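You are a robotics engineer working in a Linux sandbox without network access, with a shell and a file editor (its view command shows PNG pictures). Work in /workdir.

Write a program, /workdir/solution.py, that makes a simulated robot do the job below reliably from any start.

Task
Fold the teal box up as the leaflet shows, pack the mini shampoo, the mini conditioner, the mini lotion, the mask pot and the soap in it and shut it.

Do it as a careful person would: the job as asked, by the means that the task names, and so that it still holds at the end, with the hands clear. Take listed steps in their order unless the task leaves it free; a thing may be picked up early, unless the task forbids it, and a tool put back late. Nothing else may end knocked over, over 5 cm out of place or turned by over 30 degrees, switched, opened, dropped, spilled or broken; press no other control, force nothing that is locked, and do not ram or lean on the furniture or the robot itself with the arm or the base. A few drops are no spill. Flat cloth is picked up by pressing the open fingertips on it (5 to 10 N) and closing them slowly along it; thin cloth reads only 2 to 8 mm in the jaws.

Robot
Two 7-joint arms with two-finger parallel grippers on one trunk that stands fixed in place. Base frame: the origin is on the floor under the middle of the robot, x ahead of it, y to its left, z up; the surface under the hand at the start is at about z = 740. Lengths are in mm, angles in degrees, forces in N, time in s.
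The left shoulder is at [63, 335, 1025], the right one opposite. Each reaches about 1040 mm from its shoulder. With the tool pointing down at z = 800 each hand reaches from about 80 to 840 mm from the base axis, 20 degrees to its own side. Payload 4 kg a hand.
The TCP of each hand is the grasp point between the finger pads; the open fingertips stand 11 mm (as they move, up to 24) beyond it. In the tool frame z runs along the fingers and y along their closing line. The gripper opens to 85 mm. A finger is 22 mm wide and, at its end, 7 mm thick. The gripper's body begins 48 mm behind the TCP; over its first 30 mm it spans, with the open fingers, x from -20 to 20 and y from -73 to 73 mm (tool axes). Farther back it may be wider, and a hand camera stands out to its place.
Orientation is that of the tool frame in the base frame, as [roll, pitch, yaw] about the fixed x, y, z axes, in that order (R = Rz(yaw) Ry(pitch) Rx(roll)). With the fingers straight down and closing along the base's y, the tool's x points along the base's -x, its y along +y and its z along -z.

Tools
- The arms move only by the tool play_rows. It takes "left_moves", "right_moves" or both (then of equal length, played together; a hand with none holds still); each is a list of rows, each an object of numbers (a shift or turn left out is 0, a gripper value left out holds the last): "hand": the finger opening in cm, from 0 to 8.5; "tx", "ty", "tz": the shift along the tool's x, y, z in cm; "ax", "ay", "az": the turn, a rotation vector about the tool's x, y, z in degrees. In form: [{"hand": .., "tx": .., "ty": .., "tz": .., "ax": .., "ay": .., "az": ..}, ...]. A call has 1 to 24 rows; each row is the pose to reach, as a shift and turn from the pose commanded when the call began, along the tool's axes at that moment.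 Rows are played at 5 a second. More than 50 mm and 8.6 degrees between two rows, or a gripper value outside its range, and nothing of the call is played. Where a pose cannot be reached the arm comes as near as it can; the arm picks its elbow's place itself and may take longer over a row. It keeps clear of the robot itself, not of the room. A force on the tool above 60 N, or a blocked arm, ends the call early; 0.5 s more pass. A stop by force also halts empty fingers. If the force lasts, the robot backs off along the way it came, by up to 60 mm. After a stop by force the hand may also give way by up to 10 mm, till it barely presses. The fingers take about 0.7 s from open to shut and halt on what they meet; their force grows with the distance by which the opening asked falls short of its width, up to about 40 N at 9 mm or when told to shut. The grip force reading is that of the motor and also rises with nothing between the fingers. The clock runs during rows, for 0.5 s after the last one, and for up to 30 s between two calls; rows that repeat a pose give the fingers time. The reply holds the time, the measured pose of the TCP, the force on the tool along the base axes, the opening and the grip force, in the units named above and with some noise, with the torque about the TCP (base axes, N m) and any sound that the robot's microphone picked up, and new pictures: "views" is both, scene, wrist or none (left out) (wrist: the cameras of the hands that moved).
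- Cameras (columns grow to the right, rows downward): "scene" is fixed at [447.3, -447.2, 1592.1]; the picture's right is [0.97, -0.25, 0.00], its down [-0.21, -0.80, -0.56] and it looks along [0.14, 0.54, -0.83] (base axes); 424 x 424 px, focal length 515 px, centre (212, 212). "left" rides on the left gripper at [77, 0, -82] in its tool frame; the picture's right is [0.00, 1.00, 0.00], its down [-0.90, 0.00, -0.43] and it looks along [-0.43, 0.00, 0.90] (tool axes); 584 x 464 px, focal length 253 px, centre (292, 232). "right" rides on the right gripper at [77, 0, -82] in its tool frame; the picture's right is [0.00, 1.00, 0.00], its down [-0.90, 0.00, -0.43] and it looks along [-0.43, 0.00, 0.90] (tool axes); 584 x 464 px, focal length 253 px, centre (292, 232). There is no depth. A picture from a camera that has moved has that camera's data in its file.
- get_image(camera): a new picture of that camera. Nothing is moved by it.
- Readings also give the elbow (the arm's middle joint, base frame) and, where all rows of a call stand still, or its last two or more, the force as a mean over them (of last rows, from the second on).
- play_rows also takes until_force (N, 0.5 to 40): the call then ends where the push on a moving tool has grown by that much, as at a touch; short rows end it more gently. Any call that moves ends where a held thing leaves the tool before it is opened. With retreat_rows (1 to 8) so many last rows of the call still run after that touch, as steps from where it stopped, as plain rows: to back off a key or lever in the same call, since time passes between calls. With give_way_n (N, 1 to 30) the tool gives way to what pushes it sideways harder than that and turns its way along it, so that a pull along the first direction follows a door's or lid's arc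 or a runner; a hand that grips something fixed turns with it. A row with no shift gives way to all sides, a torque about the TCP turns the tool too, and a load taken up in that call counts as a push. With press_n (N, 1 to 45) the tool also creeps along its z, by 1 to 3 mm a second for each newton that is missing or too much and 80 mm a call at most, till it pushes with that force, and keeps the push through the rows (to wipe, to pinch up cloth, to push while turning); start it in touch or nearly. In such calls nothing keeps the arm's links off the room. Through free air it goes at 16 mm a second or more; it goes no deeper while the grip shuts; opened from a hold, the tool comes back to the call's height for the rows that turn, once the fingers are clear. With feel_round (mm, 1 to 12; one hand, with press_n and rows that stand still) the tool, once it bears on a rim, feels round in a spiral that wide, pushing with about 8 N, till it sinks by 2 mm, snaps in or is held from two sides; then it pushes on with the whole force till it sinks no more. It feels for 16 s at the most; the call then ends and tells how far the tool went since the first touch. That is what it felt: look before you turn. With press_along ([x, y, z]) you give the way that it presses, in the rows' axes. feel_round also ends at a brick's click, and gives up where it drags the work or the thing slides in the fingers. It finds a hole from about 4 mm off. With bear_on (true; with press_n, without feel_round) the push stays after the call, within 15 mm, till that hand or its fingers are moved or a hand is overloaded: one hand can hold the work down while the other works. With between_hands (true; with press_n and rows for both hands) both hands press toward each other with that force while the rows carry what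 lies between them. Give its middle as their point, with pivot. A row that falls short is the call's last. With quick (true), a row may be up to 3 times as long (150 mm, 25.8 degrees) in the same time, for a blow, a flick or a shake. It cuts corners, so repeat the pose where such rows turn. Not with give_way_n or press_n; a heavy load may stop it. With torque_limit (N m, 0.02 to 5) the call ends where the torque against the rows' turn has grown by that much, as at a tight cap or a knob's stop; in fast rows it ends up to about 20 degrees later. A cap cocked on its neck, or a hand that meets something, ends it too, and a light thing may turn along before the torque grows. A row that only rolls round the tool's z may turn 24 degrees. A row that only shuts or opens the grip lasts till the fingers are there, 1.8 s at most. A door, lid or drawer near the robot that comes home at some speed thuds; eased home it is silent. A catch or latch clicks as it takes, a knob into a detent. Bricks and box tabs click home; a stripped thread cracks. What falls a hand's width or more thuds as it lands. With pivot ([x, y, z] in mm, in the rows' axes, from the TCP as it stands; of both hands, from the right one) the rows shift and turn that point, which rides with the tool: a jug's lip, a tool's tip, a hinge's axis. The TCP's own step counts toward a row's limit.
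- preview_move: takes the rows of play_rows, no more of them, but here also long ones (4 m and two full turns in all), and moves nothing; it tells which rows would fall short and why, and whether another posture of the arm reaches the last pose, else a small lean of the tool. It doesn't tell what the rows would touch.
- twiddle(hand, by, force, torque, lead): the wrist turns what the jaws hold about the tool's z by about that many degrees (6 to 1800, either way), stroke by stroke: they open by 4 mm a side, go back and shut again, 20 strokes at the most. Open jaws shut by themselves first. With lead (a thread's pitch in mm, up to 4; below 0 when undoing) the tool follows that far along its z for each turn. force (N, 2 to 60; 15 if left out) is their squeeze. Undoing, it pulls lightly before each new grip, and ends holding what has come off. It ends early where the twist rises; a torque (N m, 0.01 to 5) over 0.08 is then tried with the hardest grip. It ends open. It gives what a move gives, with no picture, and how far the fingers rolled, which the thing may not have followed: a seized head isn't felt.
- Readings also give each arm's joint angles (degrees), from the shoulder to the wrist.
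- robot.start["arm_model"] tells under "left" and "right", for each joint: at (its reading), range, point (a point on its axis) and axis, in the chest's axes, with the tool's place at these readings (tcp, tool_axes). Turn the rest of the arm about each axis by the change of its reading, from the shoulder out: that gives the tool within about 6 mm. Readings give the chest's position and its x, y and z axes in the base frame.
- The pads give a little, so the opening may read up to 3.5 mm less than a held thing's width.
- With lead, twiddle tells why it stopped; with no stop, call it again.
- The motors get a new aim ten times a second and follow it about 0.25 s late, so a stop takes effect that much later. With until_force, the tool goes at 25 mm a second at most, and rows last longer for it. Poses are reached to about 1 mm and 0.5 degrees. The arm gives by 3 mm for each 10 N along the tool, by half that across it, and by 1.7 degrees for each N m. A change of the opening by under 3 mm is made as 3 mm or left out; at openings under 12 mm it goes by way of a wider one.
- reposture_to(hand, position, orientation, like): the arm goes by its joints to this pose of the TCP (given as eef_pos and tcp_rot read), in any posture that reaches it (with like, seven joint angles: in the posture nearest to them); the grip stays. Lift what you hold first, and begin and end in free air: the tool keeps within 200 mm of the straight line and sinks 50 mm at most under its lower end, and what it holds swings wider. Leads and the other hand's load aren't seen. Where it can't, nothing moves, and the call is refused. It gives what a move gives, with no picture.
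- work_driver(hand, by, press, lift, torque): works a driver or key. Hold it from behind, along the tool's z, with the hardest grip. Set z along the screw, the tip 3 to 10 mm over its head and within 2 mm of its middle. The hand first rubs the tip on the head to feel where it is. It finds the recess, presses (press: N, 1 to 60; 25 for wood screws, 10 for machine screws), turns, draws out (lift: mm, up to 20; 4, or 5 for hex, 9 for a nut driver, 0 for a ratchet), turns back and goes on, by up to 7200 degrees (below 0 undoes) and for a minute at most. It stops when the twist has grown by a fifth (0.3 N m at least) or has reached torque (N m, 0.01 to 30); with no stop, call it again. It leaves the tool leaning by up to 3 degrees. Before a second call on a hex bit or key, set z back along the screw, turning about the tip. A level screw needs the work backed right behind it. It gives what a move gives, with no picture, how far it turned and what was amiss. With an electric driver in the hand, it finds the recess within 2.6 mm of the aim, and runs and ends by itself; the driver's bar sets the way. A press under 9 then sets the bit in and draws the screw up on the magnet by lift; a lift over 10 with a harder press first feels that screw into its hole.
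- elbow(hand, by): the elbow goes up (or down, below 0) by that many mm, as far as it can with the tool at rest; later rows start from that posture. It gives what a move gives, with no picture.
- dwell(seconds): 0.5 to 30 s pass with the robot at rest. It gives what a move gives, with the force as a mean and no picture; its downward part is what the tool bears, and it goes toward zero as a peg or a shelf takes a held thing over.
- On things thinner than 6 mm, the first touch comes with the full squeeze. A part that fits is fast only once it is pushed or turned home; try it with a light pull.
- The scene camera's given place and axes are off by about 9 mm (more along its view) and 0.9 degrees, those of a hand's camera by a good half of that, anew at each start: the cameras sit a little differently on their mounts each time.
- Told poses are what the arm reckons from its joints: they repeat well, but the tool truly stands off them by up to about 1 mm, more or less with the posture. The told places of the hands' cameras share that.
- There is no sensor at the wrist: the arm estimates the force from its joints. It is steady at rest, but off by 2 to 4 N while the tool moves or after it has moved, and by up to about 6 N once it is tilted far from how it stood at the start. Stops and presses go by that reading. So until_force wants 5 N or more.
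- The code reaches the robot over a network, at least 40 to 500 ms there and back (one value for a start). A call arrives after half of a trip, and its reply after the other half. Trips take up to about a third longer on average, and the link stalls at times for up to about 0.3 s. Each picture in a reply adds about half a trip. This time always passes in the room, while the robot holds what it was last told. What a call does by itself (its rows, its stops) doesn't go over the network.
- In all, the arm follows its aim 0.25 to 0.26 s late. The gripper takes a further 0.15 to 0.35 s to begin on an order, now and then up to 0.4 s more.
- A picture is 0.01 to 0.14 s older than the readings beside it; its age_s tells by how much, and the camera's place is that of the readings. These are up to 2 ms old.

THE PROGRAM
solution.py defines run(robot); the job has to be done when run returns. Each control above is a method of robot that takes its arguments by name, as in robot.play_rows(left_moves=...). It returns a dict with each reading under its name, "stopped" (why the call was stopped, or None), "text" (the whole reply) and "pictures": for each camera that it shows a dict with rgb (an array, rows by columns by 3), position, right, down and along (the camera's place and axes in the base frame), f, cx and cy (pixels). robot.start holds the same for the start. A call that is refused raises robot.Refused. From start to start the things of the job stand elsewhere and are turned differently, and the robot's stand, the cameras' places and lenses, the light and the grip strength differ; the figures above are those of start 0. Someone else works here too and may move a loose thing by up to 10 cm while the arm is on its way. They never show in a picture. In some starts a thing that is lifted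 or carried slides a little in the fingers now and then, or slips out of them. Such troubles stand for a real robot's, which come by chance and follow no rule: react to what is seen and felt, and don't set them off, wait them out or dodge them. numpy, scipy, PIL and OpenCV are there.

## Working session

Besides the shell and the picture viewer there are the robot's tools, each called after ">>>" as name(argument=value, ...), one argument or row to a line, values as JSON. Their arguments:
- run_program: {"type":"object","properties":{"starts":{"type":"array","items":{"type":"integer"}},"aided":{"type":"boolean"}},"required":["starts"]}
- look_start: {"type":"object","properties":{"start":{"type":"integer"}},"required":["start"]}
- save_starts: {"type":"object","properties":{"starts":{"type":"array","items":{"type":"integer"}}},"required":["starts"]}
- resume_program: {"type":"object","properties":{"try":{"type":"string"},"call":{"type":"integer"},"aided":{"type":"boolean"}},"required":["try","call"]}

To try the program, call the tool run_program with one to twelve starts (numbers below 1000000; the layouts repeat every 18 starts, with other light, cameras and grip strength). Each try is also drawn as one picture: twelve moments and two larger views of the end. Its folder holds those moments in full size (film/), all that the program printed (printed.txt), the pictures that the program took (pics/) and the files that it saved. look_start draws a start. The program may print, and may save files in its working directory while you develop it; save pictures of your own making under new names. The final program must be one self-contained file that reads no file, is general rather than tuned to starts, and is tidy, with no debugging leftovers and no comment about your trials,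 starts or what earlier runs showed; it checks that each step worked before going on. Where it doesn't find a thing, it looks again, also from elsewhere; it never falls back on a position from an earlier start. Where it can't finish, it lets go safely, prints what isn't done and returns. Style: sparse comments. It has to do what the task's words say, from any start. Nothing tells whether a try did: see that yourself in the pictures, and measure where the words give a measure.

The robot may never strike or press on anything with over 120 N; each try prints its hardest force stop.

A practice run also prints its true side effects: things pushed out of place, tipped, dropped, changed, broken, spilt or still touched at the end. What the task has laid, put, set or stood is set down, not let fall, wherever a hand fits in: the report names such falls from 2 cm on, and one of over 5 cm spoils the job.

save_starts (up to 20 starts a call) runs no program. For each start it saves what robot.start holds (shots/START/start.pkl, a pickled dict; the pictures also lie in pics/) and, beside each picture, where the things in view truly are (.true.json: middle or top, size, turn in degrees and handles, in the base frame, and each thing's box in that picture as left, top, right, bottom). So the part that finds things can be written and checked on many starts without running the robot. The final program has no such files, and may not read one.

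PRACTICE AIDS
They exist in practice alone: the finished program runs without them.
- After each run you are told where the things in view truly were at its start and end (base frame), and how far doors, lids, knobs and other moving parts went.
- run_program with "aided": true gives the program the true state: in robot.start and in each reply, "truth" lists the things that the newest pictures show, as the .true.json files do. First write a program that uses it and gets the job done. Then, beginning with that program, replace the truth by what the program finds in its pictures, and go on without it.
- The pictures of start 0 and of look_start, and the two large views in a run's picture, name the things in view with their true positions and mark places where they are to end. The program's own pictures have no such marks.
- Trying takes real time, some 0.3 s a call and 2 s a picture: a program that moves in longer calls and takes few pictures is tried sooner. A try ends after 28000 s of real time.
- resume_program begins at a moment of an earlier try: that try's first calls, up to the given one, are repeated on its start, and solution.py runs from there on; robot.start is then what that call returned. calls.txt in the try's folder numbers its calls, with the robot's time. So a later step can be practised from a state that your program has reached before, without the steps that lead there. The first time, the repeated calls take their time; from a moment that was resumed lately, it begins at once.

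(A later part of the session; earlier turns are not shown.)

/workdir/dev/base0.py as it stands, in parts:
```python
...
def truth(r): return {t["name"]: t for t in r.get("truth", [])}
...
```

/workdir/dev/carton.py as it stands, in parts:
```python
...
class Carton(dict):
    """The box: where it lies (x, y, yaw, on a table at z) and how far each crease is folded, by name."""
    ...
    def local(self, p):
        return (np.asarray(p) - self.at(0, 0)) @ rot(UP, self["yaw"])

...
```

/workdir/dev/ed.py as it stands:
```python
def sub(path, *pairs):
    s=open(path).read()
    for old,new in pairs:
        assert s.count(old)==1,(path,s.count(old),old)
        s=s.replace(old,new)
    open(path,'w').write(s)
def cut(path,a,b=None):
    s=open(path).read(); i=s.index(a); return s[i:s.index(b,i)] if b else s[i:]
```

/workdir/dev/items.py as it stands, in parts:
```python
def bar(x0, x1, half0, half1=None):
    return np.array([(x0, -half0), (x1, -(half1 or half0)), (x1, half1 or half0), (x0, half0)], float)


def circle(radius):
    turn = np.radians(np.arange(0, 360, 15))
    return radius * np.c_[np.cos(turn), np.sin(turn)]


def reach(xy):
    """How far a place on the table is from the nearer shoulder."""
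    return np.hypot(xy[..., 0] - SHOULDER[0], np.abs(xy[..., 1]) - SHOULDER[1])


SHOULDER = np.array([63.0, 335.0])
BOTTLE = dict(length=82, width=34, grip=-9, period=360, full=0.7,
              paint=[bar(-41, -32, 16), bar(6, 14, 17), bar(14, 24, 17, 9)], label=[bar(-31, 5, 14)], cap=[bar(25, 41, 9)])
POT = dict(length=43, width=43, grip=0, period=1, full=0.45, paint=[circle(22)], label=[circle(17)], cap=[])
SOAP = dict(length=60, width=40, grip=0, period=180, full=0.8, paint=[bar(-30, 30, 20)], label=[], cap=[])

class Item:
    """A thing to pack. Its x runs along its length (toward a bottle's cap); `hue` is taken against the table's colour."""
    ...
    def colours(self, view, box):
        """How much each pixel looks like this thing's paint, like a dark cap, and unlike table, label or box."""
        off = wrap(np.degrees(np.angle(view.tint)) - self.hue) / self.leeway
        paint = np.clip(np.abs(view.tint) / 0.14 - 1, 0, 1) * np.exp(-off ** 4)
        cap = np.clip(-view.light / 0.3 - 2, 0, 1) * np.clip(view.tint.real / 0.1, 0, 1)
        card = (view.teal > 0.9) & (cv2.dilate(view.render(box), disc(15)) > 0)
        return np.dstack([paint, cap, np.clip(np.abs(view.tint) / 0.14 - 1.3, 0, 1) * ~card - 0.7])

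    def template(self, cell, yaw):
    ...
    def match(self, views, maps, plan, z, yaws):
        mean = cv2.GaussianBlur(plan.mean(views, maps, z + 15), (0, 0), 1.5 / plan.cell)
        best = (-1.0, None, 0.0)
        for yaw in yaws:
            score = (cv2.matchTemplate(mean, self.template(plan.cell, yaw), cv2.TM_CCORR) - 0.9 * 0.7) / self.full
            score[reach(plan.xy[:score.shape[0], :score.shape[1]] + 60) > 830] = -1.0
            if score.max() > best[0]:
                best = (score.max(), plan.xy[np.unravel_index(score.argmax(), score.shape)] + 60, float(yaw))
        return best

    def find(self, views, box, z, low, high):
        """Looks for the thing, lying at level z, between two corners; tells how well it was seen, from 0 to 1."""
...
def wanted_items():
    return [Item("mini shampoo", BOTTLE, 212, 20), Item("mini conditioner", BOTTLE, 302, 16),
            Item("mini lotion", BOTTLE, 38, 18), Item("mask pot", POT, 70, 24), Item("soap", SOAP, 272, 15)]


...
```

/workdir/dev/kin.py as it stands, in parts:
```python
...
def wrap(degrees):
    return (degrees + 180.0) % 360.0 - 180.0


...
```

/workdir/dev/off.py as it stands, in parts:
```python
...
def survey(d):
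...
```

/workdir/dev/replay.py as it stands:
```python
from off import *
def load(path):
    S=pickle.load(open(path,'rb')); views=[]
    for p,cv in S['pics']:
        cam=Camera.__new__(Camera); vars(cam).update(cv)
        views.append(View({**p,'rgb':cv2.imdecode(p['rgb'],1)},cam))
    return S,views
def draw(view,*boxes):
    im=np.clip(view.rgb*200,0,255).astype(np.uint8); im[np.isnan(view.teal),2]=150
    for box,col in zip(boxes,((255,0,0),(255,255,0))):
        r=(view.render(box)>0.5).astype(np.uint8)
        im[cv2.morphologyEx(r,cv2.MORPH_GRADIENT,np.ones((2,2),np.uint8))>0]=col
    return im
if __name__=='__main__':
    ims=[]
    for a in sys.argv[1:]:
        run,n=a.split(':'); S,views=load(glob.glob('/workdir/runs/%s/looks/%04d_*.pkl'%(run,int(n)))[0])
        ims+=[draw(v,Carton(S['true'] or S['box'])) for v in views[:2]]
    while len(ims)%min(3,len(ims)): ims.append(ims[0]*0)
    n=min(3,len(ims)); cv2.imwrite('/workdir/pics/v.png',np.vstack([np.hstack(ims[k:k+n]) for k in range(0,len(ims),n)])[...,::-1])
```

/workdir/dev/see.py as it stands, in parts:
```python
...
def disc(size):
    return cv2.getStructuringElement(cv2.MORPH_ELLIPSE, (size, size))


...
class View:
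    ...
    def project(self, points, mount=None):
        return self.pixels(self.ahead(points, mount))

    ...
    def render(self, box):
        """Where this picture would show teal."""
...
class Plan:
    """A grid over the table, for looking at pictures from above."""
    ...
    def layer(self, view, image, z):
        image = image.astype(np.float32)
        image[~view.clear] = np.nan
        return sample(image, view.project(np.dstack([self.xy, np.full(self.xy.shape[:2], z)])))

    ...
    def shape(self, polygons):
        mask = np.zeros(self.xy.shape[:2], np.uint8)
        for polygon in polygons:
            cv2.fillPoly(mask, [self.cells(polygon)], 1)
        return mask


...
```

```bash
cd /workdir/dev; cat > x15.py <<'EOF'
from replay import *
data=pickle.load(open('/tmp/potdata.pkl','rb'))
def scores(item,views,box,z,low,high,truth):
    maps=[item.colours(v,box) for v in views]
    plan=Plan(np.array(low)-60,np.array(high)+60,2.0)
    mean=cv2.GaussianBlur(plan.mean(views,maps,z+item.level),(0,0),1.5/plan.cell)
    score=(cv2.matchTemplate(mean,item.template(plan.cell,0),cv2.TM_CCORR)-0.63)/item.full
    xy=plan.xy[:score.shape[0],:score.shape[1]]+60
    score[reach(xy)>830]=-1
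    d=np.linalg.norm(xy-truth[:2],axis=-1)
    if not (d<10).any(): return np.nan,score.max(),np.nan
    k=np.where(d<10,score,-9).argmax()
    return score.flat[k],score[d>25].max(),d.flat[k]
def variant(faint,off,level=15,full=0.45,dark=None,label=17):
    it=wanted_items()[3]; it.level=level; it.full=full; it.label=[circle(label)]
    def colours(view,box):
        m=Item.colours(it,view,box)
        o=wrap(np.degrees(np.angle(view.tint))-it.hue)/it.leeway
        p=np.clip(np.abs(view.tint)/faint-off,0,1)*np.exp(-o**4)
        if dark: p*=np.clip(-view.light/dark,0,1)
        m[...,0]=p
        return m
    it.colours=colours
    return it
V={'now':variant(.14,1),'.10':variant(.10,.7),'.07':variant(.07,1),'.10L':variant(.10,.7,level=18),'.10D':variant(.10,.7,dark=.2),'.12':variant(.12,.5)}
if __name__=='__main__':
    res={k:[] for k in V}; meta=[]
    for d in data:
        S,views=load(d['path']); box=Carton(S['box'])
        px=[v.project(d['truth']) for v in views]
        vis=any(5<p[0]<579 and 5<p[1]<459 and v.clear[int(p[1]),int(p[0])] for p,v in zip(px,views))
        meta.append((d['kind'],d['z']>741,vis,d['tilt'],d['path']))
        for k,it in V.items(): res[k].append(scores(it,views,box,d['z'],d['low'],d['high'],d['truth']))
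    pickle.dump((meta,res),open('/tmp/potres.pkl','wb'))
    np.set_printoptions(precision=2)
    for kind in (('close',False),('close',True),('seek1',False)):
        sel=np.array([m[:2]==kind and m[2] and m[3]<20 for m in meta]); al=np.array([m[:2]==kind for m in meta])
        print(kind,sel.sum(),al.sum())
        for k in V:
            r=np.array(res[k]); ok=sel&np.isfinite(r[:,0])
            print('  ',k,'true',np.percentile(r[ok,0],[0,5,20,50]) if ok.any() else '','false',np.percentile(r[al,1],[50,90,100]),'err',np.percentile(r[ok,2],[50,90]) if ok.any() else '')
EOF
time python3 x15.py
```

```text
('close', False) 61 93
   now true [-0.44  0.31  0.79  1.1 ] false [0.18 0.21 0.35] err [2.83 4.13]
   .10 true [-0.33  0.63  1.16  1.43] false [0.24 0.27 0.42] err [2.83 4.13]
   .07 true [-0.32  0.67  1.22  1.49] false [0.25 0.28 0.42] err [2.83 4.13]
   .10L true [-0.33  0.63  1.1   1.4 ] false [0.23 0.26 0.39] err [2.02 3.  ]
   .10D true [-0.33  0.59  1.15  1.42] false [0.24 0.27 0.42] err [2.83 4.13]
   .12 true [-0.33  0.62  1.16  1.42] false [0.24 0.27 0.42] err [2.83 4.13]
('close', True) 74 196
   now true [-0.29 -0.05  0.54  0.67] false [0.02 0.12 0.34] err [3.19 4.41]
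   .10 true [-0.24  0.07  0.74  0.88] false [0.08 0.17 0.34] err [3.26 4.41]
   .07 true [-0.24  0.09  0.76  0.9 ] false [0.08 0.18 0.34] err [3.26 4.41]
   .10L true [-0.25  0.15  0.69  0.83] false [0.06 0.17 0.38] err [2.23 3.65]
   .10D true [-0.24  0.05  0.73  0.88] false [0.06 0.15 0.34] err [3.26 4.41]
   .12 true [-0.24  0.07  0.74  0.88] false [0.07 0.16 0.34] err [3.26 4.41]
('seek1', False) 16 16
   now true [-0.42 -0.38 -0.35  0.07] false [0.07 0.09 0.09] err [6.02 9.43]
   .10 true [-0.35 -0.31 -0.28  0.21] false [0.2  0.29 0.39] err [6.02 9.43]
   .07 true [-0.34 -0.3  -0.27  0.23] false [0.25 0.32 0.42] err [6.02 9.43]
   .10L true [-0.39 -0.36 -0.31  0.2 ] false [0.2  0.28 0.38] err [4.11 9.43]
   .10D true [-0.35 -0.31 -0.28  0.2 ] false [0.17 0.27 0.39] err [6.02 9.43]
   .12 true [-0.35 -0.31 -0.28  0.21] false [0.2  0.28 0.37] err [6.02 9.43]
real	1m59.995s
user	1m55.123s
sys	0m2.488s
```

```bash
cd /workdir/dev; cat > x16.py <<'EOF'
from replay import *
meta,res=pickle.load(open('/tmp/potres.pkl','rb')); data=pickle.load(open('/tmp/potdata.pkl','rb'))
ims=[]; seen=set()
for m,r,d in zip(meta,res['.10L'],data):
    if m[2] and r[0]<0.55:
        key=(d['path'].split('/')[3],tuple(np.round(d['truth']/5)),m[0])
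        if key in seen: continue
        seen.add(key)
        S,views=load(d['path']); c=d['truth']
        for v in views:
            p=v.project(c)
            if not(5<p[0]<579 and 5<p[1]<459): continue
            plan=Plan(c[:2]-60,c[:2]+60,0.6); im=np.clip(np.nan_to_num(plan.layer(v,v.rgb,c[2]+7))*180,0,255).astype(np.uint8)[:200,:200].copy()
            cv2.putText(im,'%s %s %.2f'%(key[0][2:].replace('_start','/'),d['path'][-13:-9],r[0]),(2,14),0,.5,(255,0,0)); cv2.putText(im,'%s t%d z%d'%(m[0],m[3],c[2]),(2,194),0,.5,(255,0,0)); ims.append(im)
print(len(ims)); ims=ims[:32]
while len(ims)%8: ims.append(ims[0]*0)
cv2.imwrite('/workdir/pics/v.png',np.vstack([np.hstack(ims[k:k+8]) for k in range(0,len(ims),8)])[...,::-1])
EOF
python3 x16.py
```

```text
16
```

View /workdir/pics/v.png

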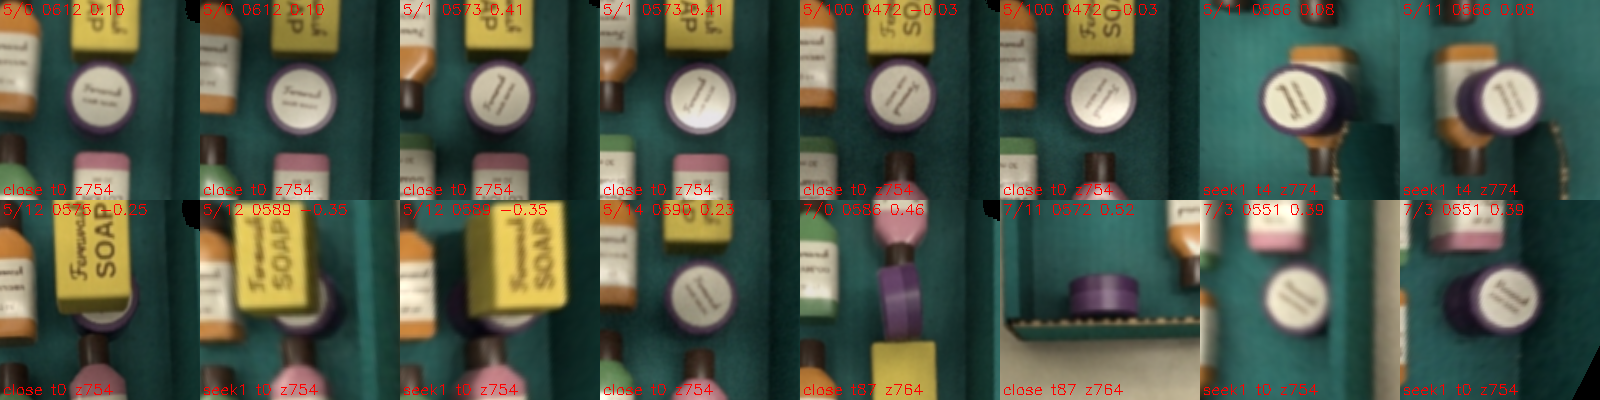

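```bash
cd /workdir/dev; cat > x17.py <<'EOF'
from replay import *
meta,res=pickle.load(open('/tmp/potres.pkl','rb')); data=pickle.load(open('/tmp/potdata.pkl','rb'))
np.set_printoptions(precision=2)
for k,(m,d) in enumerate(zip(meta,data)):
    if m[0]=='seek1' or ('067_start3' in m[4]) or ('067_start2' in m[4]): print(m[4][14:],m[:4],d['truth'],np.array(res['now'][k]),np.array(res['.10L'][k]))
S,views=load('/workdir/runs/067_start2/looks/0542_find.pkl'); c=np.array(S['T']['mask pot']['centre'],float)
ims=[]
for v in views:
    im=np.clip(v.rgb*190,0,255).astype(np.uint8); im[~v.clear,2]=200; cv2.circle(im,tuple(int(a) for a in np.clip(v.project(c),-999,999)),20,(255,0,0)); ims.append(im)
cv2.imwrite('/workdir/pics/v.png',np.hstack(ims)[...,::-1])
EOF
python3 x17.py
```

```text
065_start11/looks/0566_find.pkl ('seek1', False, True, 4) [507. -50. 774.] [0.01 0.06 9.43] [0.08 0.19 9.43]
065_start11/looks/0604_find.pkl ('seek1', False, True, 4) [507. -50. 774.] [0.01 0.08 9.43] [0.08 0.19 9.43]
065_start11/looks/0642_find.pkl ('seek1', False, True, 4) [507. -50. 774.] [-0.    0.08  9.43] [0.06 0.2  9.43]
065_start11/looks/0680_find.pkl ('seek1', False, True, 4) [507. -50. 774.] [0.01 0.06 9.22] [0.05 0.2  9.22]
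065_start12/looks/0589_find.pkl ('seek1', False, True, 0) [420.  98. 754.] [-0.37  0.02  2.83] [-0.35  0.2   2.  ]
065_start12/looks/0628_find.pkl ('seek1', False, True, 0) [420.  98. 754.] [-0.35  0.01  2.83] [-0.31  0.1   2.83]
065_start12/looks/0666_find.pkl ('seek1', False, True, 0) [420.  98. 754.] [-0.37  0.02  2.83] [-0.33  0.15  2.  ]
065_start12/looks/0704_find.pkl ('seek1', False, True, 0) [420.  98. 754.] [-0.42  0.    2.83] [-0.39  0.14  2.  ]
067_start2/looks/0439_find.pkl ('close', True, False, 0) [585. 470. 751.] [nan  0. nan] [nan  0. nan]
067_start2/looks/0479_find.pkl ('close', True, False, 0) [585. 470. 751.] [nan  0. nan] [nan  0. nan]
067_start2/looks/0516_find.pkl ('close', True, False, 0) [585. 470. 751.] [ nan 0.05  nan] [ nan 0.12  nan]
067_start2/looks/0521_find.pkl ('close', False, True, 0) [585. 470. 751.] [0.98 0.19 1.41] [1.37 0.25 1.41]
067_start2/looks/0533_find.pkl ('close', False, True, 0) [453. 304. 751.] [ nan 0.04  nan] [ nan 0.15  nan]
067_start2/looks/0537_find.pkl ('close', False, True, 0) [453. 304. 751.] [nan 0.1 nan] [nan 0.3 nan]
067_start2/looks/0542_find.pkl ('seek1', False, True, 0) [453. 304. 751.] [0.16 0.09 1.  ] [0.91 0.27 1.  ]
067_start2/looks/0579_find.pkl ('close', True, True, 0) [453. 304. 751.] [ nan 0.05  nan] [ nan 0.13  nan]
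067_start2/looks/0584_find.pkl ('seek1', False, True, 0) [453. 304. 751.] [0.15 0.09 1.  ] [0.91 0.28 1.  ]
067_start2/looks/0621_find.pkl ('close', True, True, 0) [453. 304. 751.] [ nan 0.05  nan] [ nan 0.13  nan]
067_start2/looks/0628_find.pkl ('seek1', False, True, 0) [453. 304. 751.] [0.13 0.09 1.  ] [0.92 0.28 1.  ]
067_start2/looks/0663_find.pkl ('close', True, True, 0) [453. 304. 751.] [ nan 0.05  nan] [ nan 0.12  nan]
067_start2/looks/0668_find.pkl ('seek1', False, True, 0) [453. 304. 751.] [0.15 0.09 1.  ] [0.93 0.28 1.  ]
067_start3/looks/0029_find.pkl ('close', False, True, 0) [378. 289. 751.] [1.05 0.19 3.61] [1.4  0.24 2.24]
067_start3/looks/0432_find.pkl ('close', True, True, 0) [367. 338. 751.] [nan  0. nan] [nan  0. nan]
067_start3/looks/0460_find.pkl ('close', True, True, 0) [367. 338. 751.] [nan  0. nan] [nan  0. nan]
067_start3/looks/0478_find.pkl ('close', True, True, 0) [367. 338. 751.] [nan  0. nan] [nan  0. nan]
067_start3/looks/0506_find.pkl ('close', True, True, 0) [367. 338. 751.] [nan  0. nan] [ nan 0.04  nan]
067_start3/looks/0525_find.pkl ('close', True, True, 0) [367. 338. 751.] [ nan 0.04  nan] [ nan 0.14  nan]
067_start3/looks/0529_find.pkl ('close', False, True, 0) [367. 338. 751.] [1.1  0.18 3.61] [1.4  0.24 2.24]
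067_start3/looks/0543_find.pkl ('close', False, True, 0) [470. 111. 754.] [0.59 0.09 4.09] [0.79 0.2  4.09]
067_start3/looks/0546_find.pkl ('close', False, True, 0) [470. 111. 754.] [0.27 0.04 1.61] [0.63 0.16 1.61]
067_start3/looks/0551_find.pkl ('seek1', False, True, 0) [470. 111. 754.] [0.24 0.07 9.22] [0.39 0.22 5.39]
067_start3/looks/0589_find.pkl ('close', True, True, 0) [470. 111. 754.] [0.67 0.09 2.89] [0.92 0.19 1.57]
067_start3/looks/0595_find.pkl ('seek1', False, True, 0) [470. 111. 754.] [0.2  0.05 9.22] [0.32 0.21 7.28]
067_start3/looks/0633_find.pkl ('close', True, True, 0) [470. 111. 754.] [0.56 0.09 2.81] [0.81 0.17 2.81]
067_start3/looks/0639_find.pkl ('seek1', False, True, 0) [470. 111. 754.] [0.23 0.07 9.22] [0.39 0.38 5.39]
067_start3/looks/0676_find.pkl ('close', True, True, 0) [470. 111. 754.] [0.64 0.09 2.78] [0.93 0.19 2.78]
067_start3/looks/0683_find.pkl ('seek1', False, True, 0) [470. 111. 754.] [0.24 0.07 9.22] [0.38 0.21 5.39]
```

View /workdir/pics/v.png

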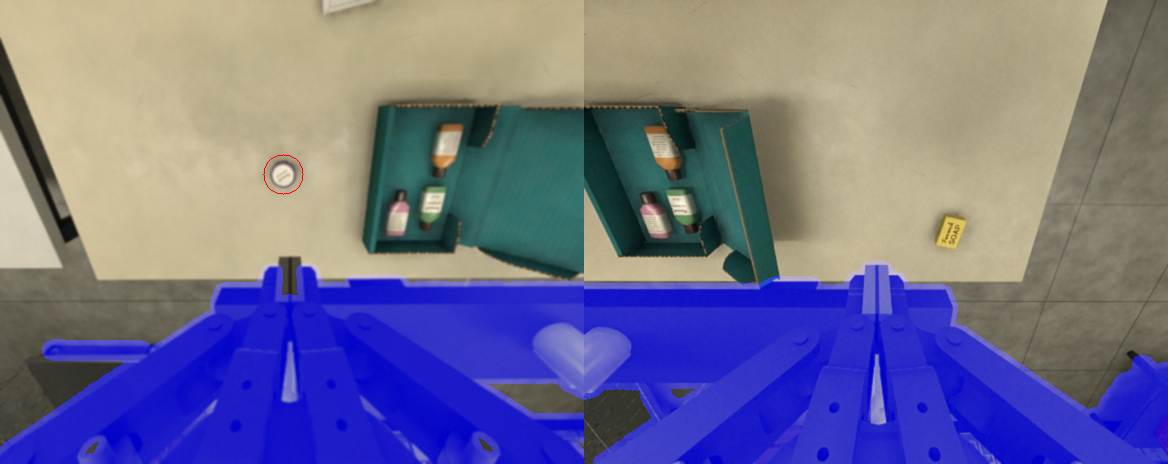

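```bash
cd /workdir/dev; cp -r . /tmp/dev_v67 2>/dev/null; mkdir -p old/v67; cp kin.py rig.py carton.py see.py items.py fold.py job.py main.py old/v67/
cat > x18.py <<'EOF'
from replay import *
import random
def new_colours(self, view, box):
    off = wrap(np.degrees(np.angle(view.tint)) - self.hue) / self.leeway
    paint = np.clip(np.abs(view.tint) / self.pale - 1, 0, 1) * np.exp(-off ** 4)
    cap = np.clip(-view.light / 0.3 - 2, 0, 1) * np.clip(view.tint.real / 0.1, 0, 1)
    on_box = cv2.dilate(view.render(box), disc(15)) > 0
    return np.dstack([paint, cap, np.where(on_box, paint, np.clip(np.abs(view.tint) / 0.14 - 1.3, 0, 1)) - 0.7])
def scores(item,colours,level,views,box,z,low,high,truth,yaw):
    maps=[colours(item,v,box) for v in views]
    plan=Plan(np.array(low)-60,np.array(high)+60,2.5)
    mean=cv2.GaussianBlur(plan.mean(views,maps,z+level),(0,0),1.5/plan.cell)
    score=np.max([(cv2.matchTemplate(mean,item.template(plan.cell,y),cv2.TM_CCORR)-0.63)/item.full for y in yaw+np.arange(0,item.period,30)],0)
    xy=plan.xy[:score.shape[0],:score.shape[1]]+60
    d=np.linalg.norm(xy-truth[:2],axis=-1)
    if not (d<10).any(): return np.nan,score.max(),np.nan
    k=np.where(d<10,score,-9).argmax()
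    return score.flat[k],score[d>45].max(),d.flat[k]
paths=sorted(glob.glob('/workdir/runs/06[357]*/looks/*find.pkl')); random.seed(1); random.shuffle(paths)
res={}
for p in paths:
    S=pickle.load(open(p,'rb')); name,z,low,high=S['what']
    if z<=741: continue
    S,views=load(p); box=Carton(S['box'])
    for it in wanted_items():
        t=S['T'].get(it.name)
        if not t: continue
        c=np.array(t['centre'],float); yaw=t['yaw']+90*bool(it.cap)
        inside=(np.abs(box.local(c)[:2])<[112,72]).all()
        if inside and (t.get('tilt',0)>10 or c[2]>757): continue
        a=scores(it,Item.colours,15,views,box,z,low,high,c,yaw)
        pot=it.period==1; it.pale=.07 if pot else .14; it.full=.55 if pot else it.full
        b=scores(it,new_colours,18 if pot else 15,views,box,z,low,high,c,yaw)
        res.setdefault(it.name,[]).append((inside,*a,*b,p))
pickle.dump(res,open('/tmp/r18.pkl','wb'))
np.set_printoptions(precision=2)
for k,r in res.items():
    r=np.array([x[:-1] for x in r],float); i=r[:,0]>0
    print(k,i.sum(),len(r))
    for o in (1,4): print('   true',np.percentile(r[i,o],[0,5,20,50]),'false',np.percentile(r[:,o+1],[50,90,100]),'err',np.percentile(r[i,o+2],[50,90]))
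EOF
time python3 x18.py
```

```text
mini shampoo 136 136
   true [nan nan nan nan] false [0.22 0.27 0.49] err [nan nan]
   true [nan nan nan nan] false [0.29 0.4  0.56] err [nan nan]
mini conditioner 134 169
   true [nan nan nan nan] false [0.21 0.27 0.34] err [nan nan]
   true [nan nan nan nan] false [0.3  0.41 0.56] err [nan nan]
mini lotion 105 179
   true [nan nan nan nan] false [0.19 0.35 0.58] err [nan nan]
   true [nan nan nan nan] false [0.29 0.51 0.67] err [nan nan]
mask pot 49 161
   true [nan nan nan nan] false [-0.    0.04  0.1 ] err [nan nan]
   true [nan nan nan nan] false [0.05 0.15 0.22] err [nan nan]
soap 36 181
   true [nan nan nan nan] false [-0.    0.    0.13] err [nan nan]
   true [nan nan nan nan] false [0.   0.13 0.2 ] err [nan nan]
real	1m49.239s
user	1m47.278s
sys	0m1.052s
```

```bash
cd /workdir/dev; cat > x19.py <<'EOF'
import pickle,numpy as np
res=pickle.load(open('/tmp/r18.pkl','rb'))
np.set_printoptions(precision=2)
for k,R in res.items():
    r=np.array([x[:-1] for x in R],float); i=r[:,0]>0
    print(k,i.sum(),len(r),np.isnan(r[i,1]).sum())
    for o in (1,4): print('   true',np.nanpercentile(r[i,o],[0,5,20,50]),'false',np.percentile(r[:,o+1],[50,90,100]),'err',np.nanpercentile(r[i,o+2],[50,90]))
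    print('   ',[(x[-1][14:].replace('/looks',''),round(x[1],2),round(x[4],2)) for x in sorted((x for x in R if x[0] and x[1]==x[1]),key=lambda x:x[1])[:5]])
EOF
python3 x19.py
```

```text
mini shampoo 136 136 38
   true [0.2  0.4  0.83 0.88] false [0.22 0.27 0.49] err [2.1  7.04]
   true [0.28 0.45 0.88 0.93] false [0.29 0.4  0.56] err [2.1  7.04]
    [('063_start9/0461_find.pkl', np.float32(0.2), np.float32(0.31)), ('065_start17/0545_find.pkl', np.float32(0.22), np.float32(0.28)), ('063_start20/0469_find.pkl', np.float32(0.23), np.float32(0.28)), ('065_start5/0588_find.pkl', np.float32(0.31), np.float32(0.4)), ('065_start100/0446_find.pkl', np.float32(0.35), np.float32(0.44))]
mini conditioner 134 169 27
   true [0.65 0.77 0.82 0.89] false [0.21 0.27 0.34] err [2.26 5.25]
   true [0.81 0.85 0.89 0.96] false [0.3  0.41 0.56] err [2.24 5.23]
    [('067_start5/0667_find.pkl', np.float32(0.65), np.float32(0.93)), ('067_start5/0847_find.pkl', np.float32(0.72), np.float32(0.94)), ('063_start3/0456_find.pkl', np.float32(0.74), np.float32(0.81)), ('063_start13/0414_find.pkl', np.float32(0.74), np.float32(0.83)), ('067_start5/0679_find.pkl', np.float32(0.75), np.float32(0.97))]
mini lotion 105 179 36
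   true [-0.07  0.47  0.85  0.91] false [0.19 0.35 0.58] err [2.52 6.51]
   true [0.11 0.69 0.96 1.  ] false [0.29 0.51 0.67] err [2.43 6.23]
    [('067_start5/0667_find.pkl', np.float32(-0.07), np.float32(0.41)), ('063_start16/0456_find.pkl', np.float32(0.02), np.float32(0.11)), ('065_start12/0528_find.pkl', np.float32(0.23), np.float32(0.32)), ('067_start5/0679_find.pkl', np.float32(0.44), np.float32(0.74)), ('067_start5/0693_find.pkl', np.float32(0.51), np.float32(0.81))]
mask pot 49 161 1
   true [-0.25 -0.08  0.57  0.69] false [-1.32e-07  4.29e-02  1.01e-01] err [3.68 4.8 ]
   true [0.18 0.43 0.84 0.9 ] false [0.05 0.15 0.22] err [2.53 4.26]
    [('065_start12/0575_find.pkl', np.float32(-0.25), np.float32(0.54)), ('065_start100/0472_find.pkl', np.float32(-0.14), np.float32(0.18)), ('065_start0/0612_find.pkl', np.float32(-0.11), np.float32(0.36)), ('065_start14/0595_find.pkl', np.float32(-0.04), np.float32(0.38)), ('065_start1/0573_find.pkl', np.float32(0.04), np.float32(0.63))]
soap 36 181 6
   true [0.58 0.72 0.79 0.85] false [-7.45e-08  6.63e-04  1.34e-01] err [3.11 5.49]
   true [0.86 0.91 0.98 1.02] false [0.   0.13 0.2 ] err [1.77 3.95]
    [('063_start7/0484_find.pkl', np.float32(0.58), np.float32(0.91)), ('063_start13/0478_find.pkl', np.float32(0.71), np.float32(0.86)), ('063_start4/0463_find.pkl', np.float32(0.74), np.float32(0.98)), ('067_start5/0738_find.pkl', np.float32(0.75), np.float32(0.98)), ('067_start5/0755_find.pkl', np.float32(0.75), np.float32(0.98))]
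```

```bash
cd /workdir/dev; python3 - <<'EOF'
from ed import *
sub('items.py',
('''BOTTLE = dict(length=82, width=34, grip=-9, period=360, full=0.7,''','''BOTTLE = dict(length=82, width=34, height=15, grip=-9, period=360, pale=0.14, full=0.7,'''),
('''POT = dict(length=43, width=43, grip=0, period=1, full=0.45, paint=[circle(22)], label=[circle(17)], cap=[])
SOAP = dict(length=60, width=40, grip=0, period=180, full=0.8, paint=[bar(-30, 30, 20)], label=[], cap=[])''',
'''POT = dict(length=43, width=43, height=18, grip=0, period=1, pale=0.07, full=0.55, paint=[circle(22)], label=[circle(17)], cap=[])
SOAP = dict(length=60, width=40, height=15, grip=0, period=180, pale=0.14, full=0.8, paint=[bar(-30, 30, 20)], label=[], cap=[])'''),
('''np.clip(np.abs(view.tint) / 0.14 - 1, 0, 1) * np.exp''','''np.clip(np.abs(view.tint) / self.pale - 1, 0, 1) * np.exp'''),
('''        card = (view.teal > 0.9) & (cv2.dilate(view.render(box), disc(15)) > 0)
        return np.dstack([paint, cap, np.clip(np.abs(view.tint) / 0.14 - 1.3, 0, 1) * ~card - 0.7])''',
'''        known = (cv2.dilate(view.render(box), disc(15)) > 0) & ((view.teal > 0.9) | (not self.cap))
        return np.dstack([paint, cap, np.where(known, paint, np.clip(np.abs(view.tint) / 0.14 - 1.3, 0, 1)) - 0.7])'''),
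('plan.mean(views, maps, z + 15)','plan.mean(views, maps, z + self.height)'),
)
EOF
awk 'length>128' items.py
cat > x20.py <<'EOF'
# survey sets: best and second-best score of every item
from off import *
np.set_printoptions(precision=2)
for d in sys.argv[1:]:
    views,box,its,sc=survey(d); out=[]
    for it,s in zip(its,sc):
        if it.period!=1: out.append('%.2f'%s); continue
        maps=[it.colours(v,box) for v in views]; plan=Plan((90,-760),(960,760),3.0)
        mean=cv2.GaussianBlur(plan.mean(views,maps,740+it.height),(0,0),.5)
        score=(cv2.matchTemplate(mean,it.template(3.0,0),cv2.TM_CCORR)-0.63)/it.full; xy=plan.xy[:score.shape[0],:score.shape[1]]+60
        score[reach(xy)>830]=-1; far=np.linalg.norm(xy-it.xy,axis=-1)>30; k=np.where(far,score,-9).argmax()
        out.append('pot %.2f %s second %.2f %s'%(s,it.xy,score.flat[k],xy.reshape(-1,2)[k]))
    print(d[8:],*out,flush=True)
EOF
time python3 x20.py ../runs/066_* ../runs/067_start[23] ../runs/064_start10[0-5]
```

```text
POT = dict(length=43, width=43, height=18, grip=0, period=1, pale=0.07, full=0.55, paint=[circle(22)], label=[circle(17)], cap=[])
066_start111 1.02 1.15 1.13 pot 1.23 [377. 289.] second 0.24 [414. 290.] 1.06
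066_start112 0.87 1.05 1.05 pot 1.09 [362. 289.] second 0.24 [399. 290.] 0.86
066_start114 0.99 0.99 1.01 pot 1.19 [582. 236.] second 0.24 [546. 242.] 0.92
066_start115 1.06 0.95 1.03 pot 1.19 [500. 393.] second 0.23 [477. 365.] 1.01
066_start116 0.89 1.02 1.07 pot 1.16 [451. 392.] second 0.26 [471. 362.] 0.98
066_start117 1.03 0.82 1.00 pot 1.18 [417. 234.] second 0.22 [420. 272.] 0.91
066_start118 1.03 1.08 0.91 pot 0.97 [336. 432.] second 0.25 [357. 404.] 0.90
066_start119 1.05 0.84 0.95 pot 1.07 [493. 453.] second 0.26 [504. 419.] 0.98
066_start120 0.94 1.02 1.08 pot 1.32 [565. 330.] second 0.23 [528. 329.] 1.00
066_start121 1.05 0.99 1.08 pot 1.25 [441. 464.] second 0.26 [462. 434.] 1.08
066_start122 0.94 1.06 1.12 pot 1.20 [621. 355.] second 0.25 [585. 353.] 0.95
066_start123 0.91 1.06 1.12 pot 0.99 [336. 216.] second 0.25 [372. 221.] 1.02
067_start2 0.93 1.04 1.14 pot 0.96 [587. 470.] second 0.28 [567. 443.] 0.97
067_start3 1.00 1.10 1.10 pot 0.99 [377. 289.] second 0.23 [414. 290.] 1.00
064_start100 1.02 1.06 0.94 pot 0.97 [336. 433.] second 0.31 [ 165. -181.] 0.89
064_start101 1.07 0.98 0.91 pot 1.26 [493. 454.] second 0.28 [495. 419.] 0.96
064_start102 0.91 1.02 1.07 pot 1.22 [564. 330.] second 0.22 [540. 302.] 0.98
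064_start103 1.00 0.98 1.06 pot 1.18 [441. 464.] second 0.26 [462. 434.] 0.96
064_start104 1.03 1.14 1.08 pot 1.14 [622. 356.] second 0.34 [462. 662.] 1.08
064_start105 0.86 1.08 1.12 pot 0.88 [337. 215.] second 0.22 [372. 221.] 1.02
real	2m53.537s
user	2m46.818s
sys	0m6.777s
```

```bash
cd /workdir/dev; python3 - <<'EOF'
from ed import *
sub('items.py',
('''POT = dict(length=43, width=43, height=18, grip=0, period=1, pale=0.07, full=0.55, paint=[circle(22)], label=[circle(17)], cap=[])
SOAP = dict(length=60, width=40, height=15, grip=0, period=180, pale=0.14, full=0.8, paint=[bar(-30, 30, 20)], label=[], cap=[])''',
'''POT = dict(length=43, width=43, height=18, grip=0, period=1, pale=0.07, full=0.6,
           paint=[circle(22)], label=[circle(17)], cap=[])
SOAP = dict(length=60, width=40, height=15, grip=0, period=180, pale=0.14, full=0.8,
            paint=[bar(-30, 30, 20)], label=[], cap=[])'''))
EOF
./mk.sh kin.py rig.py carton.py see.py items.py fold.py job.py main.py; awk 'length>128' ../solution.py; grep -n "open(\|pickle\|truth" ../solution.py; wc -l ../solution.py; python3 -m pyflakes ../solution.py 2>&1 | head; cat kin.py carton.py | head -220
```

```text
1769 ../solution.py
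python3.13: No module named pyflakes
import re
from contextlib import suppress
from itertools import cycle, product
from operator import itemgetter

import cv2
import numpy as np
from scipy.spatial.transform import Rotation

UP, AHEAD = np.array([0.0, 0.0, 1.0]), np.array([1.0, 0.0, 0.0])
TABLE_HEIGHT = 740.0
SURVEY_POSTURE = [-18, 23, -41, 90, 17, 75, 130]
WORK_POSTURE = [-18, 23, -41, 102, 17, 60, 61]


def unit(v):
    v = np.asarray(v, float)
    return v / np.linalg.norm(v)


def rot(axis, degrees):
    return cv2.Rodrigues(unit(axis) * np.radians(degrees))[0]


def rotvec(R):
    return np.degrees(Rotation.from_matrix(R).as_rotvec())


def from_rotvec(w):
    return cv2.Rodrigues(np.radians(np.asarray(w, float)))[0]


def wrap(degrees):
    return (degrees + 180.0) % 360.0 - 180.0


def tool_frame(along, camera):
    """Tool axes with the fingers along `along` and the camera on the side `camera`."""
    z = unit(along)
    x = unit(np.asarray(camera, float) - z * np.dot(camera, z))
    return np.column_stack([x, np.cross(z, x), z])


def upright(camera):
    return tool_frame(-UP, camera)


def leaning(way, degrees, camera):
    """Tool axes with the hand's top leaning toward `way`."""
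    return tool_frame(-UP - way * np.tan(np.radians(degrees)), camera)


def tilt_and_yaw(R):
    """Splits tool axes into a turn about the vertical and a tilt (a rotation vector) that follows it."""
    axis = np.cross(-UP, R[:, 2])
    tilt = axis / max(np.linalg.norm(axis), 1e-9) * np.degrees(np.arccos(np.clip(-R[2, 2], -1, 1)))
    x, y, _ = from_rotvec(-tilt) @ R[:, 0]
    return tilt, np.degrees(np.arctan2(y, x))


def tip_length(gap):
    """How far the fingertips stand beyond the TCP at this opening."""
    return 11.2 + 0.885 * (np.sqrt(57.15 ** 2 - (gap / 2 - 4.9) ** 2) - 43.04)


class Chain:
    """Kinematics of one arm."""

    def __init__(self, model, chest, axes):
        axes = np.array(axes, float).T
        self.at = np.array(model["at"], float)
        self.range = np.array(model["range"], float)
        self.point = np.array(model["point"]) @ axes.T + chest
        self.axis = np.array([unit(axes @ a) for a in model["axis"]])
        self.tcp = axes @ model["tcp"] + chest
        self.tool = Rotation.from_matrix(axes @ np.array(model["tool_axes"]).T).as_matrix()

    def forward(self, q):
        R, t = np.eye(3), np.zeros(3)
        points, axes = np.zeros((7, 3)), np.zeros((7, 3))
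        for i in range(7):
            points[i], axes[i] = R @ self.point[i] + t, R @ self.axis[i]
            turn = from_rotvec(axes[i] * (q[i] - self.at[i]))
            R, t = turn @ R, turn @ (t - points[i]) + points[i]
        return R @ self.tcp + t, R @ self.tool, points, axes

    def solve(self, p, R, q, rounds=40):
        """The joint angles nearest to q for a pose, limits aside, and the error left (mm)."""
        q = np.array(q, float)
        for _ in range(rounds):
            p1, R1, points, axes = self.forward(q)
            e = np.r_[(p - p1) / 300.0, np.radians(rotvec(R @ R1.T))]
            size = np.linalg.norm(e)
            if size < 1e-3:
                break
            J = np.vstack([np.cross(axes, p1 - points).T / 300.0, axes.T])
            step = J.T @ np.linalg.solve(J @ J.T + 2e-3 * np.eye(6), e * min(1.0, 0.3 / size))
            q += np.degrees(step)
        return q, 300.0 * size

    def margin(self, q):
        return np.minimum(q - self.range[:, 0], self.range[:, 1] - q)


def mirrored(half):
    return half + [(-x, y) for x, y in reversed(half)]


def panel_table():
    """name: (parent, a point of its crease, the way it reaches out, outline), all in the flat blank."""
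    inner = [(48, -182.5), (48.5, -185.4), (80.5, -185.4), (81, -182.5), (110.4, -182.5), (113.1, -134.5)]
    panels = {
        "base": (None, (0, 0), (0, 1), mirrored([(116.5, -76.5), (116.5, 76.5)])),
        "front wall": ("base", (0, -76.5), (0, -1), mirrored([(116.5, -127.7), (116.5, -76.5)])),
        "wall top": ("front wall", (0, -127.7), (0, -1), mirrored([(113.1, -134.5), (113.1, -127.7)])),
        "inner wall": ("wall top", (0, -134.5), (0, -1), mirrored(inner)),
        "back wall": ("base", (0, 76.5), (0, 1), mirrored([(116.5, 76.5), (116.5, 127.5)])),
        "lid": ("back wall", (0, 127.5), (0, 1), mirrored([(112.3, 127.5), (112.3, 270.6)])),
        "lid flap": ("lid", (0, 270.6), (0, 1), mirrored([(107.1, 270.6), (94.8, 314.1)])),
    }
    ear = [(119.5, 73), (165.1, 73), (165.1, 112.4), (155.1, 132.2), (119.5, 132.2)]
    wing = [(112.3, 134.8), (124.3, 139.5), (135.6, 149.3), (154.5, 181.3), (154.5, 248), (112.3, 264.8)]
    for side, s in (("right", 1), ("left", -1)):
        flip = lambda points: [(s * x, y) for x, y in points][::s]
        panels[f"{side} side"] = ("base", (s * 116.5, 0), (s, 0), flip([(116.5, -73), (167, -73), (167, 73), (116.5, 73)]))
        panels[f"{side} back ear"] = (f"{side} side", (s * 142.5, 73), (0, 1), flip(ear))
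        panels[f"{side} front ear"] = (f"{side} side", (s * 142.5, -73), (0, -1), flip([(x, -y) for x, y in ear[::-1]]))
        panels[f"{side} lid wing"] = ("lid", (s * 112.3, 203), (s, 0), flip(wing))
    return panels


def outline_pieces():
    """The outlines of panels and slots in short pieces: panel, ends, outward normal, and whether it is a cut edge."""
    outlines = [np.array(panel[3], np.float32) for panel in PANELS.values()]
    pieces = []
    for index, outline in [*enumerate(outlines), *((0, np.array(slot)) for slot in SLOTS)]:
        for a, b in zip(outline, np.roll(outline, -1, 0)):
            normal = unit([b[1] - a[1], a[0] - b[0]])
            ends = np.linspace(a, b, int(np.linalg.norm(b - a) // 9) + 2)
            for p, q in zip(ends, ends[1:]):
                beyond = tuple(map(float, (p + q) / 2 + normal))
                cut = all(cv2.pointPolygonTest(other, beyond, False) < 0 for other in outlines)
                pieces.append((index, [[*p, 0], [*q, 0]], [*normal, 0], cut))
    return [np.array(column) for column in zip(*pieces)]


def carried_by(names):
    """For each panel, whether it moves with one of the named creases."""
    moved = set(names)
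    for name, (parent, *_) in PANELS.items():
        if parent in moved:
            moved.add(name)
    return np.array([name in moved for name in PANELS])


PANELS = panel_table()
CREASES = list(PANELS)[1:]
SLOTS = [[(s * 46.5, -71.3), (s * 82.5, -71.3), (s * 82.5, -66.8), (s * 46.5, -66.8)] for s in (1, -1)]
PIECE_PANEL, PIECE_ENDS, PIECE_NORMAL, PIECE_CUT = outline_pieces()
PANEL_BOUNDS = np.array([[np.min(panel[3], 0), np.max(panel[3], 0)] for panel in PANELS.values()])
FACE = UP * 1.5


class Carton(dict):
    """The box: where it lies (x, y, yaw, on a table at z) and how far each crease is folded, by name."""

    def but(self, changes):
        return Carton({**self, **changes})

    def way(self, x, y, z=0.0):
        return rot(UP, self["yaw"]) @ np.array([x, y, z], float)

    def at(self, x, y, z=0.0):
        return np.array([self["x"], self["y"], self["z"]]) + self.way(x, y, z)

    def local(self, p):
        return (np.asarray(p) - self.at(0, 0)) @ rot(UP, self["yaw"])

    def placings(self):
        """For each panel, the turn and shift that take it from the flat blank (mid-card at z = 0) to the room."""
        placed = {"base": (rot(UP, self["yaw"]), self.at(0, 0) + FACE)}
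        for name, (parent, crease, out, _) in list(PANELS.items())[1:]:
            R, t = placed[parent]
            turn, crease = rot([out[1], -out[0], 0], self[name]), np.array([*crease, 0.0])
            placed[name] = R @ turn, t + R @ (crease - turn @ crease)
        return placed

    def stacked(self):
        return [np.array(column) for column in zip(*self.placings().values())]

    def points(self, flat, panel):
        R, t = self.stacked()
        return np.einsum("nij,nj->ni", R[panel], flat) + t[panel]

    def in_sight(self, points, eye):
        """Which of the points no panel hides from the eye."""
        R, t = self.stacked()
        p = np.einsum("kji,nkj->nki", R, points[:, None] - t)
        e = np.einsum("kji,kj->ki", R, eye - t)
        share = p[..., 2] / (p[..., 2] - e[:, 2] + 1e-9)
        hit = (p + (e - p) * share[..., None])[..., :2]
        within = ((hit > PANEL_BOUNDS[:, 0] + 1) & (hit < PANEL_BOUNDS[:, 1] - 1)).all(-1)
        return ~(within & (share > 0) & (share < 1) & (np.abs(p[..., 2]) > 1.6)).any(1)


def flat_blank(x, y, yaw, z):
    return Carton(dict.fromkeys(CREASES, 0.0), x=x, y=y, yaw=yaw, z=z)
```

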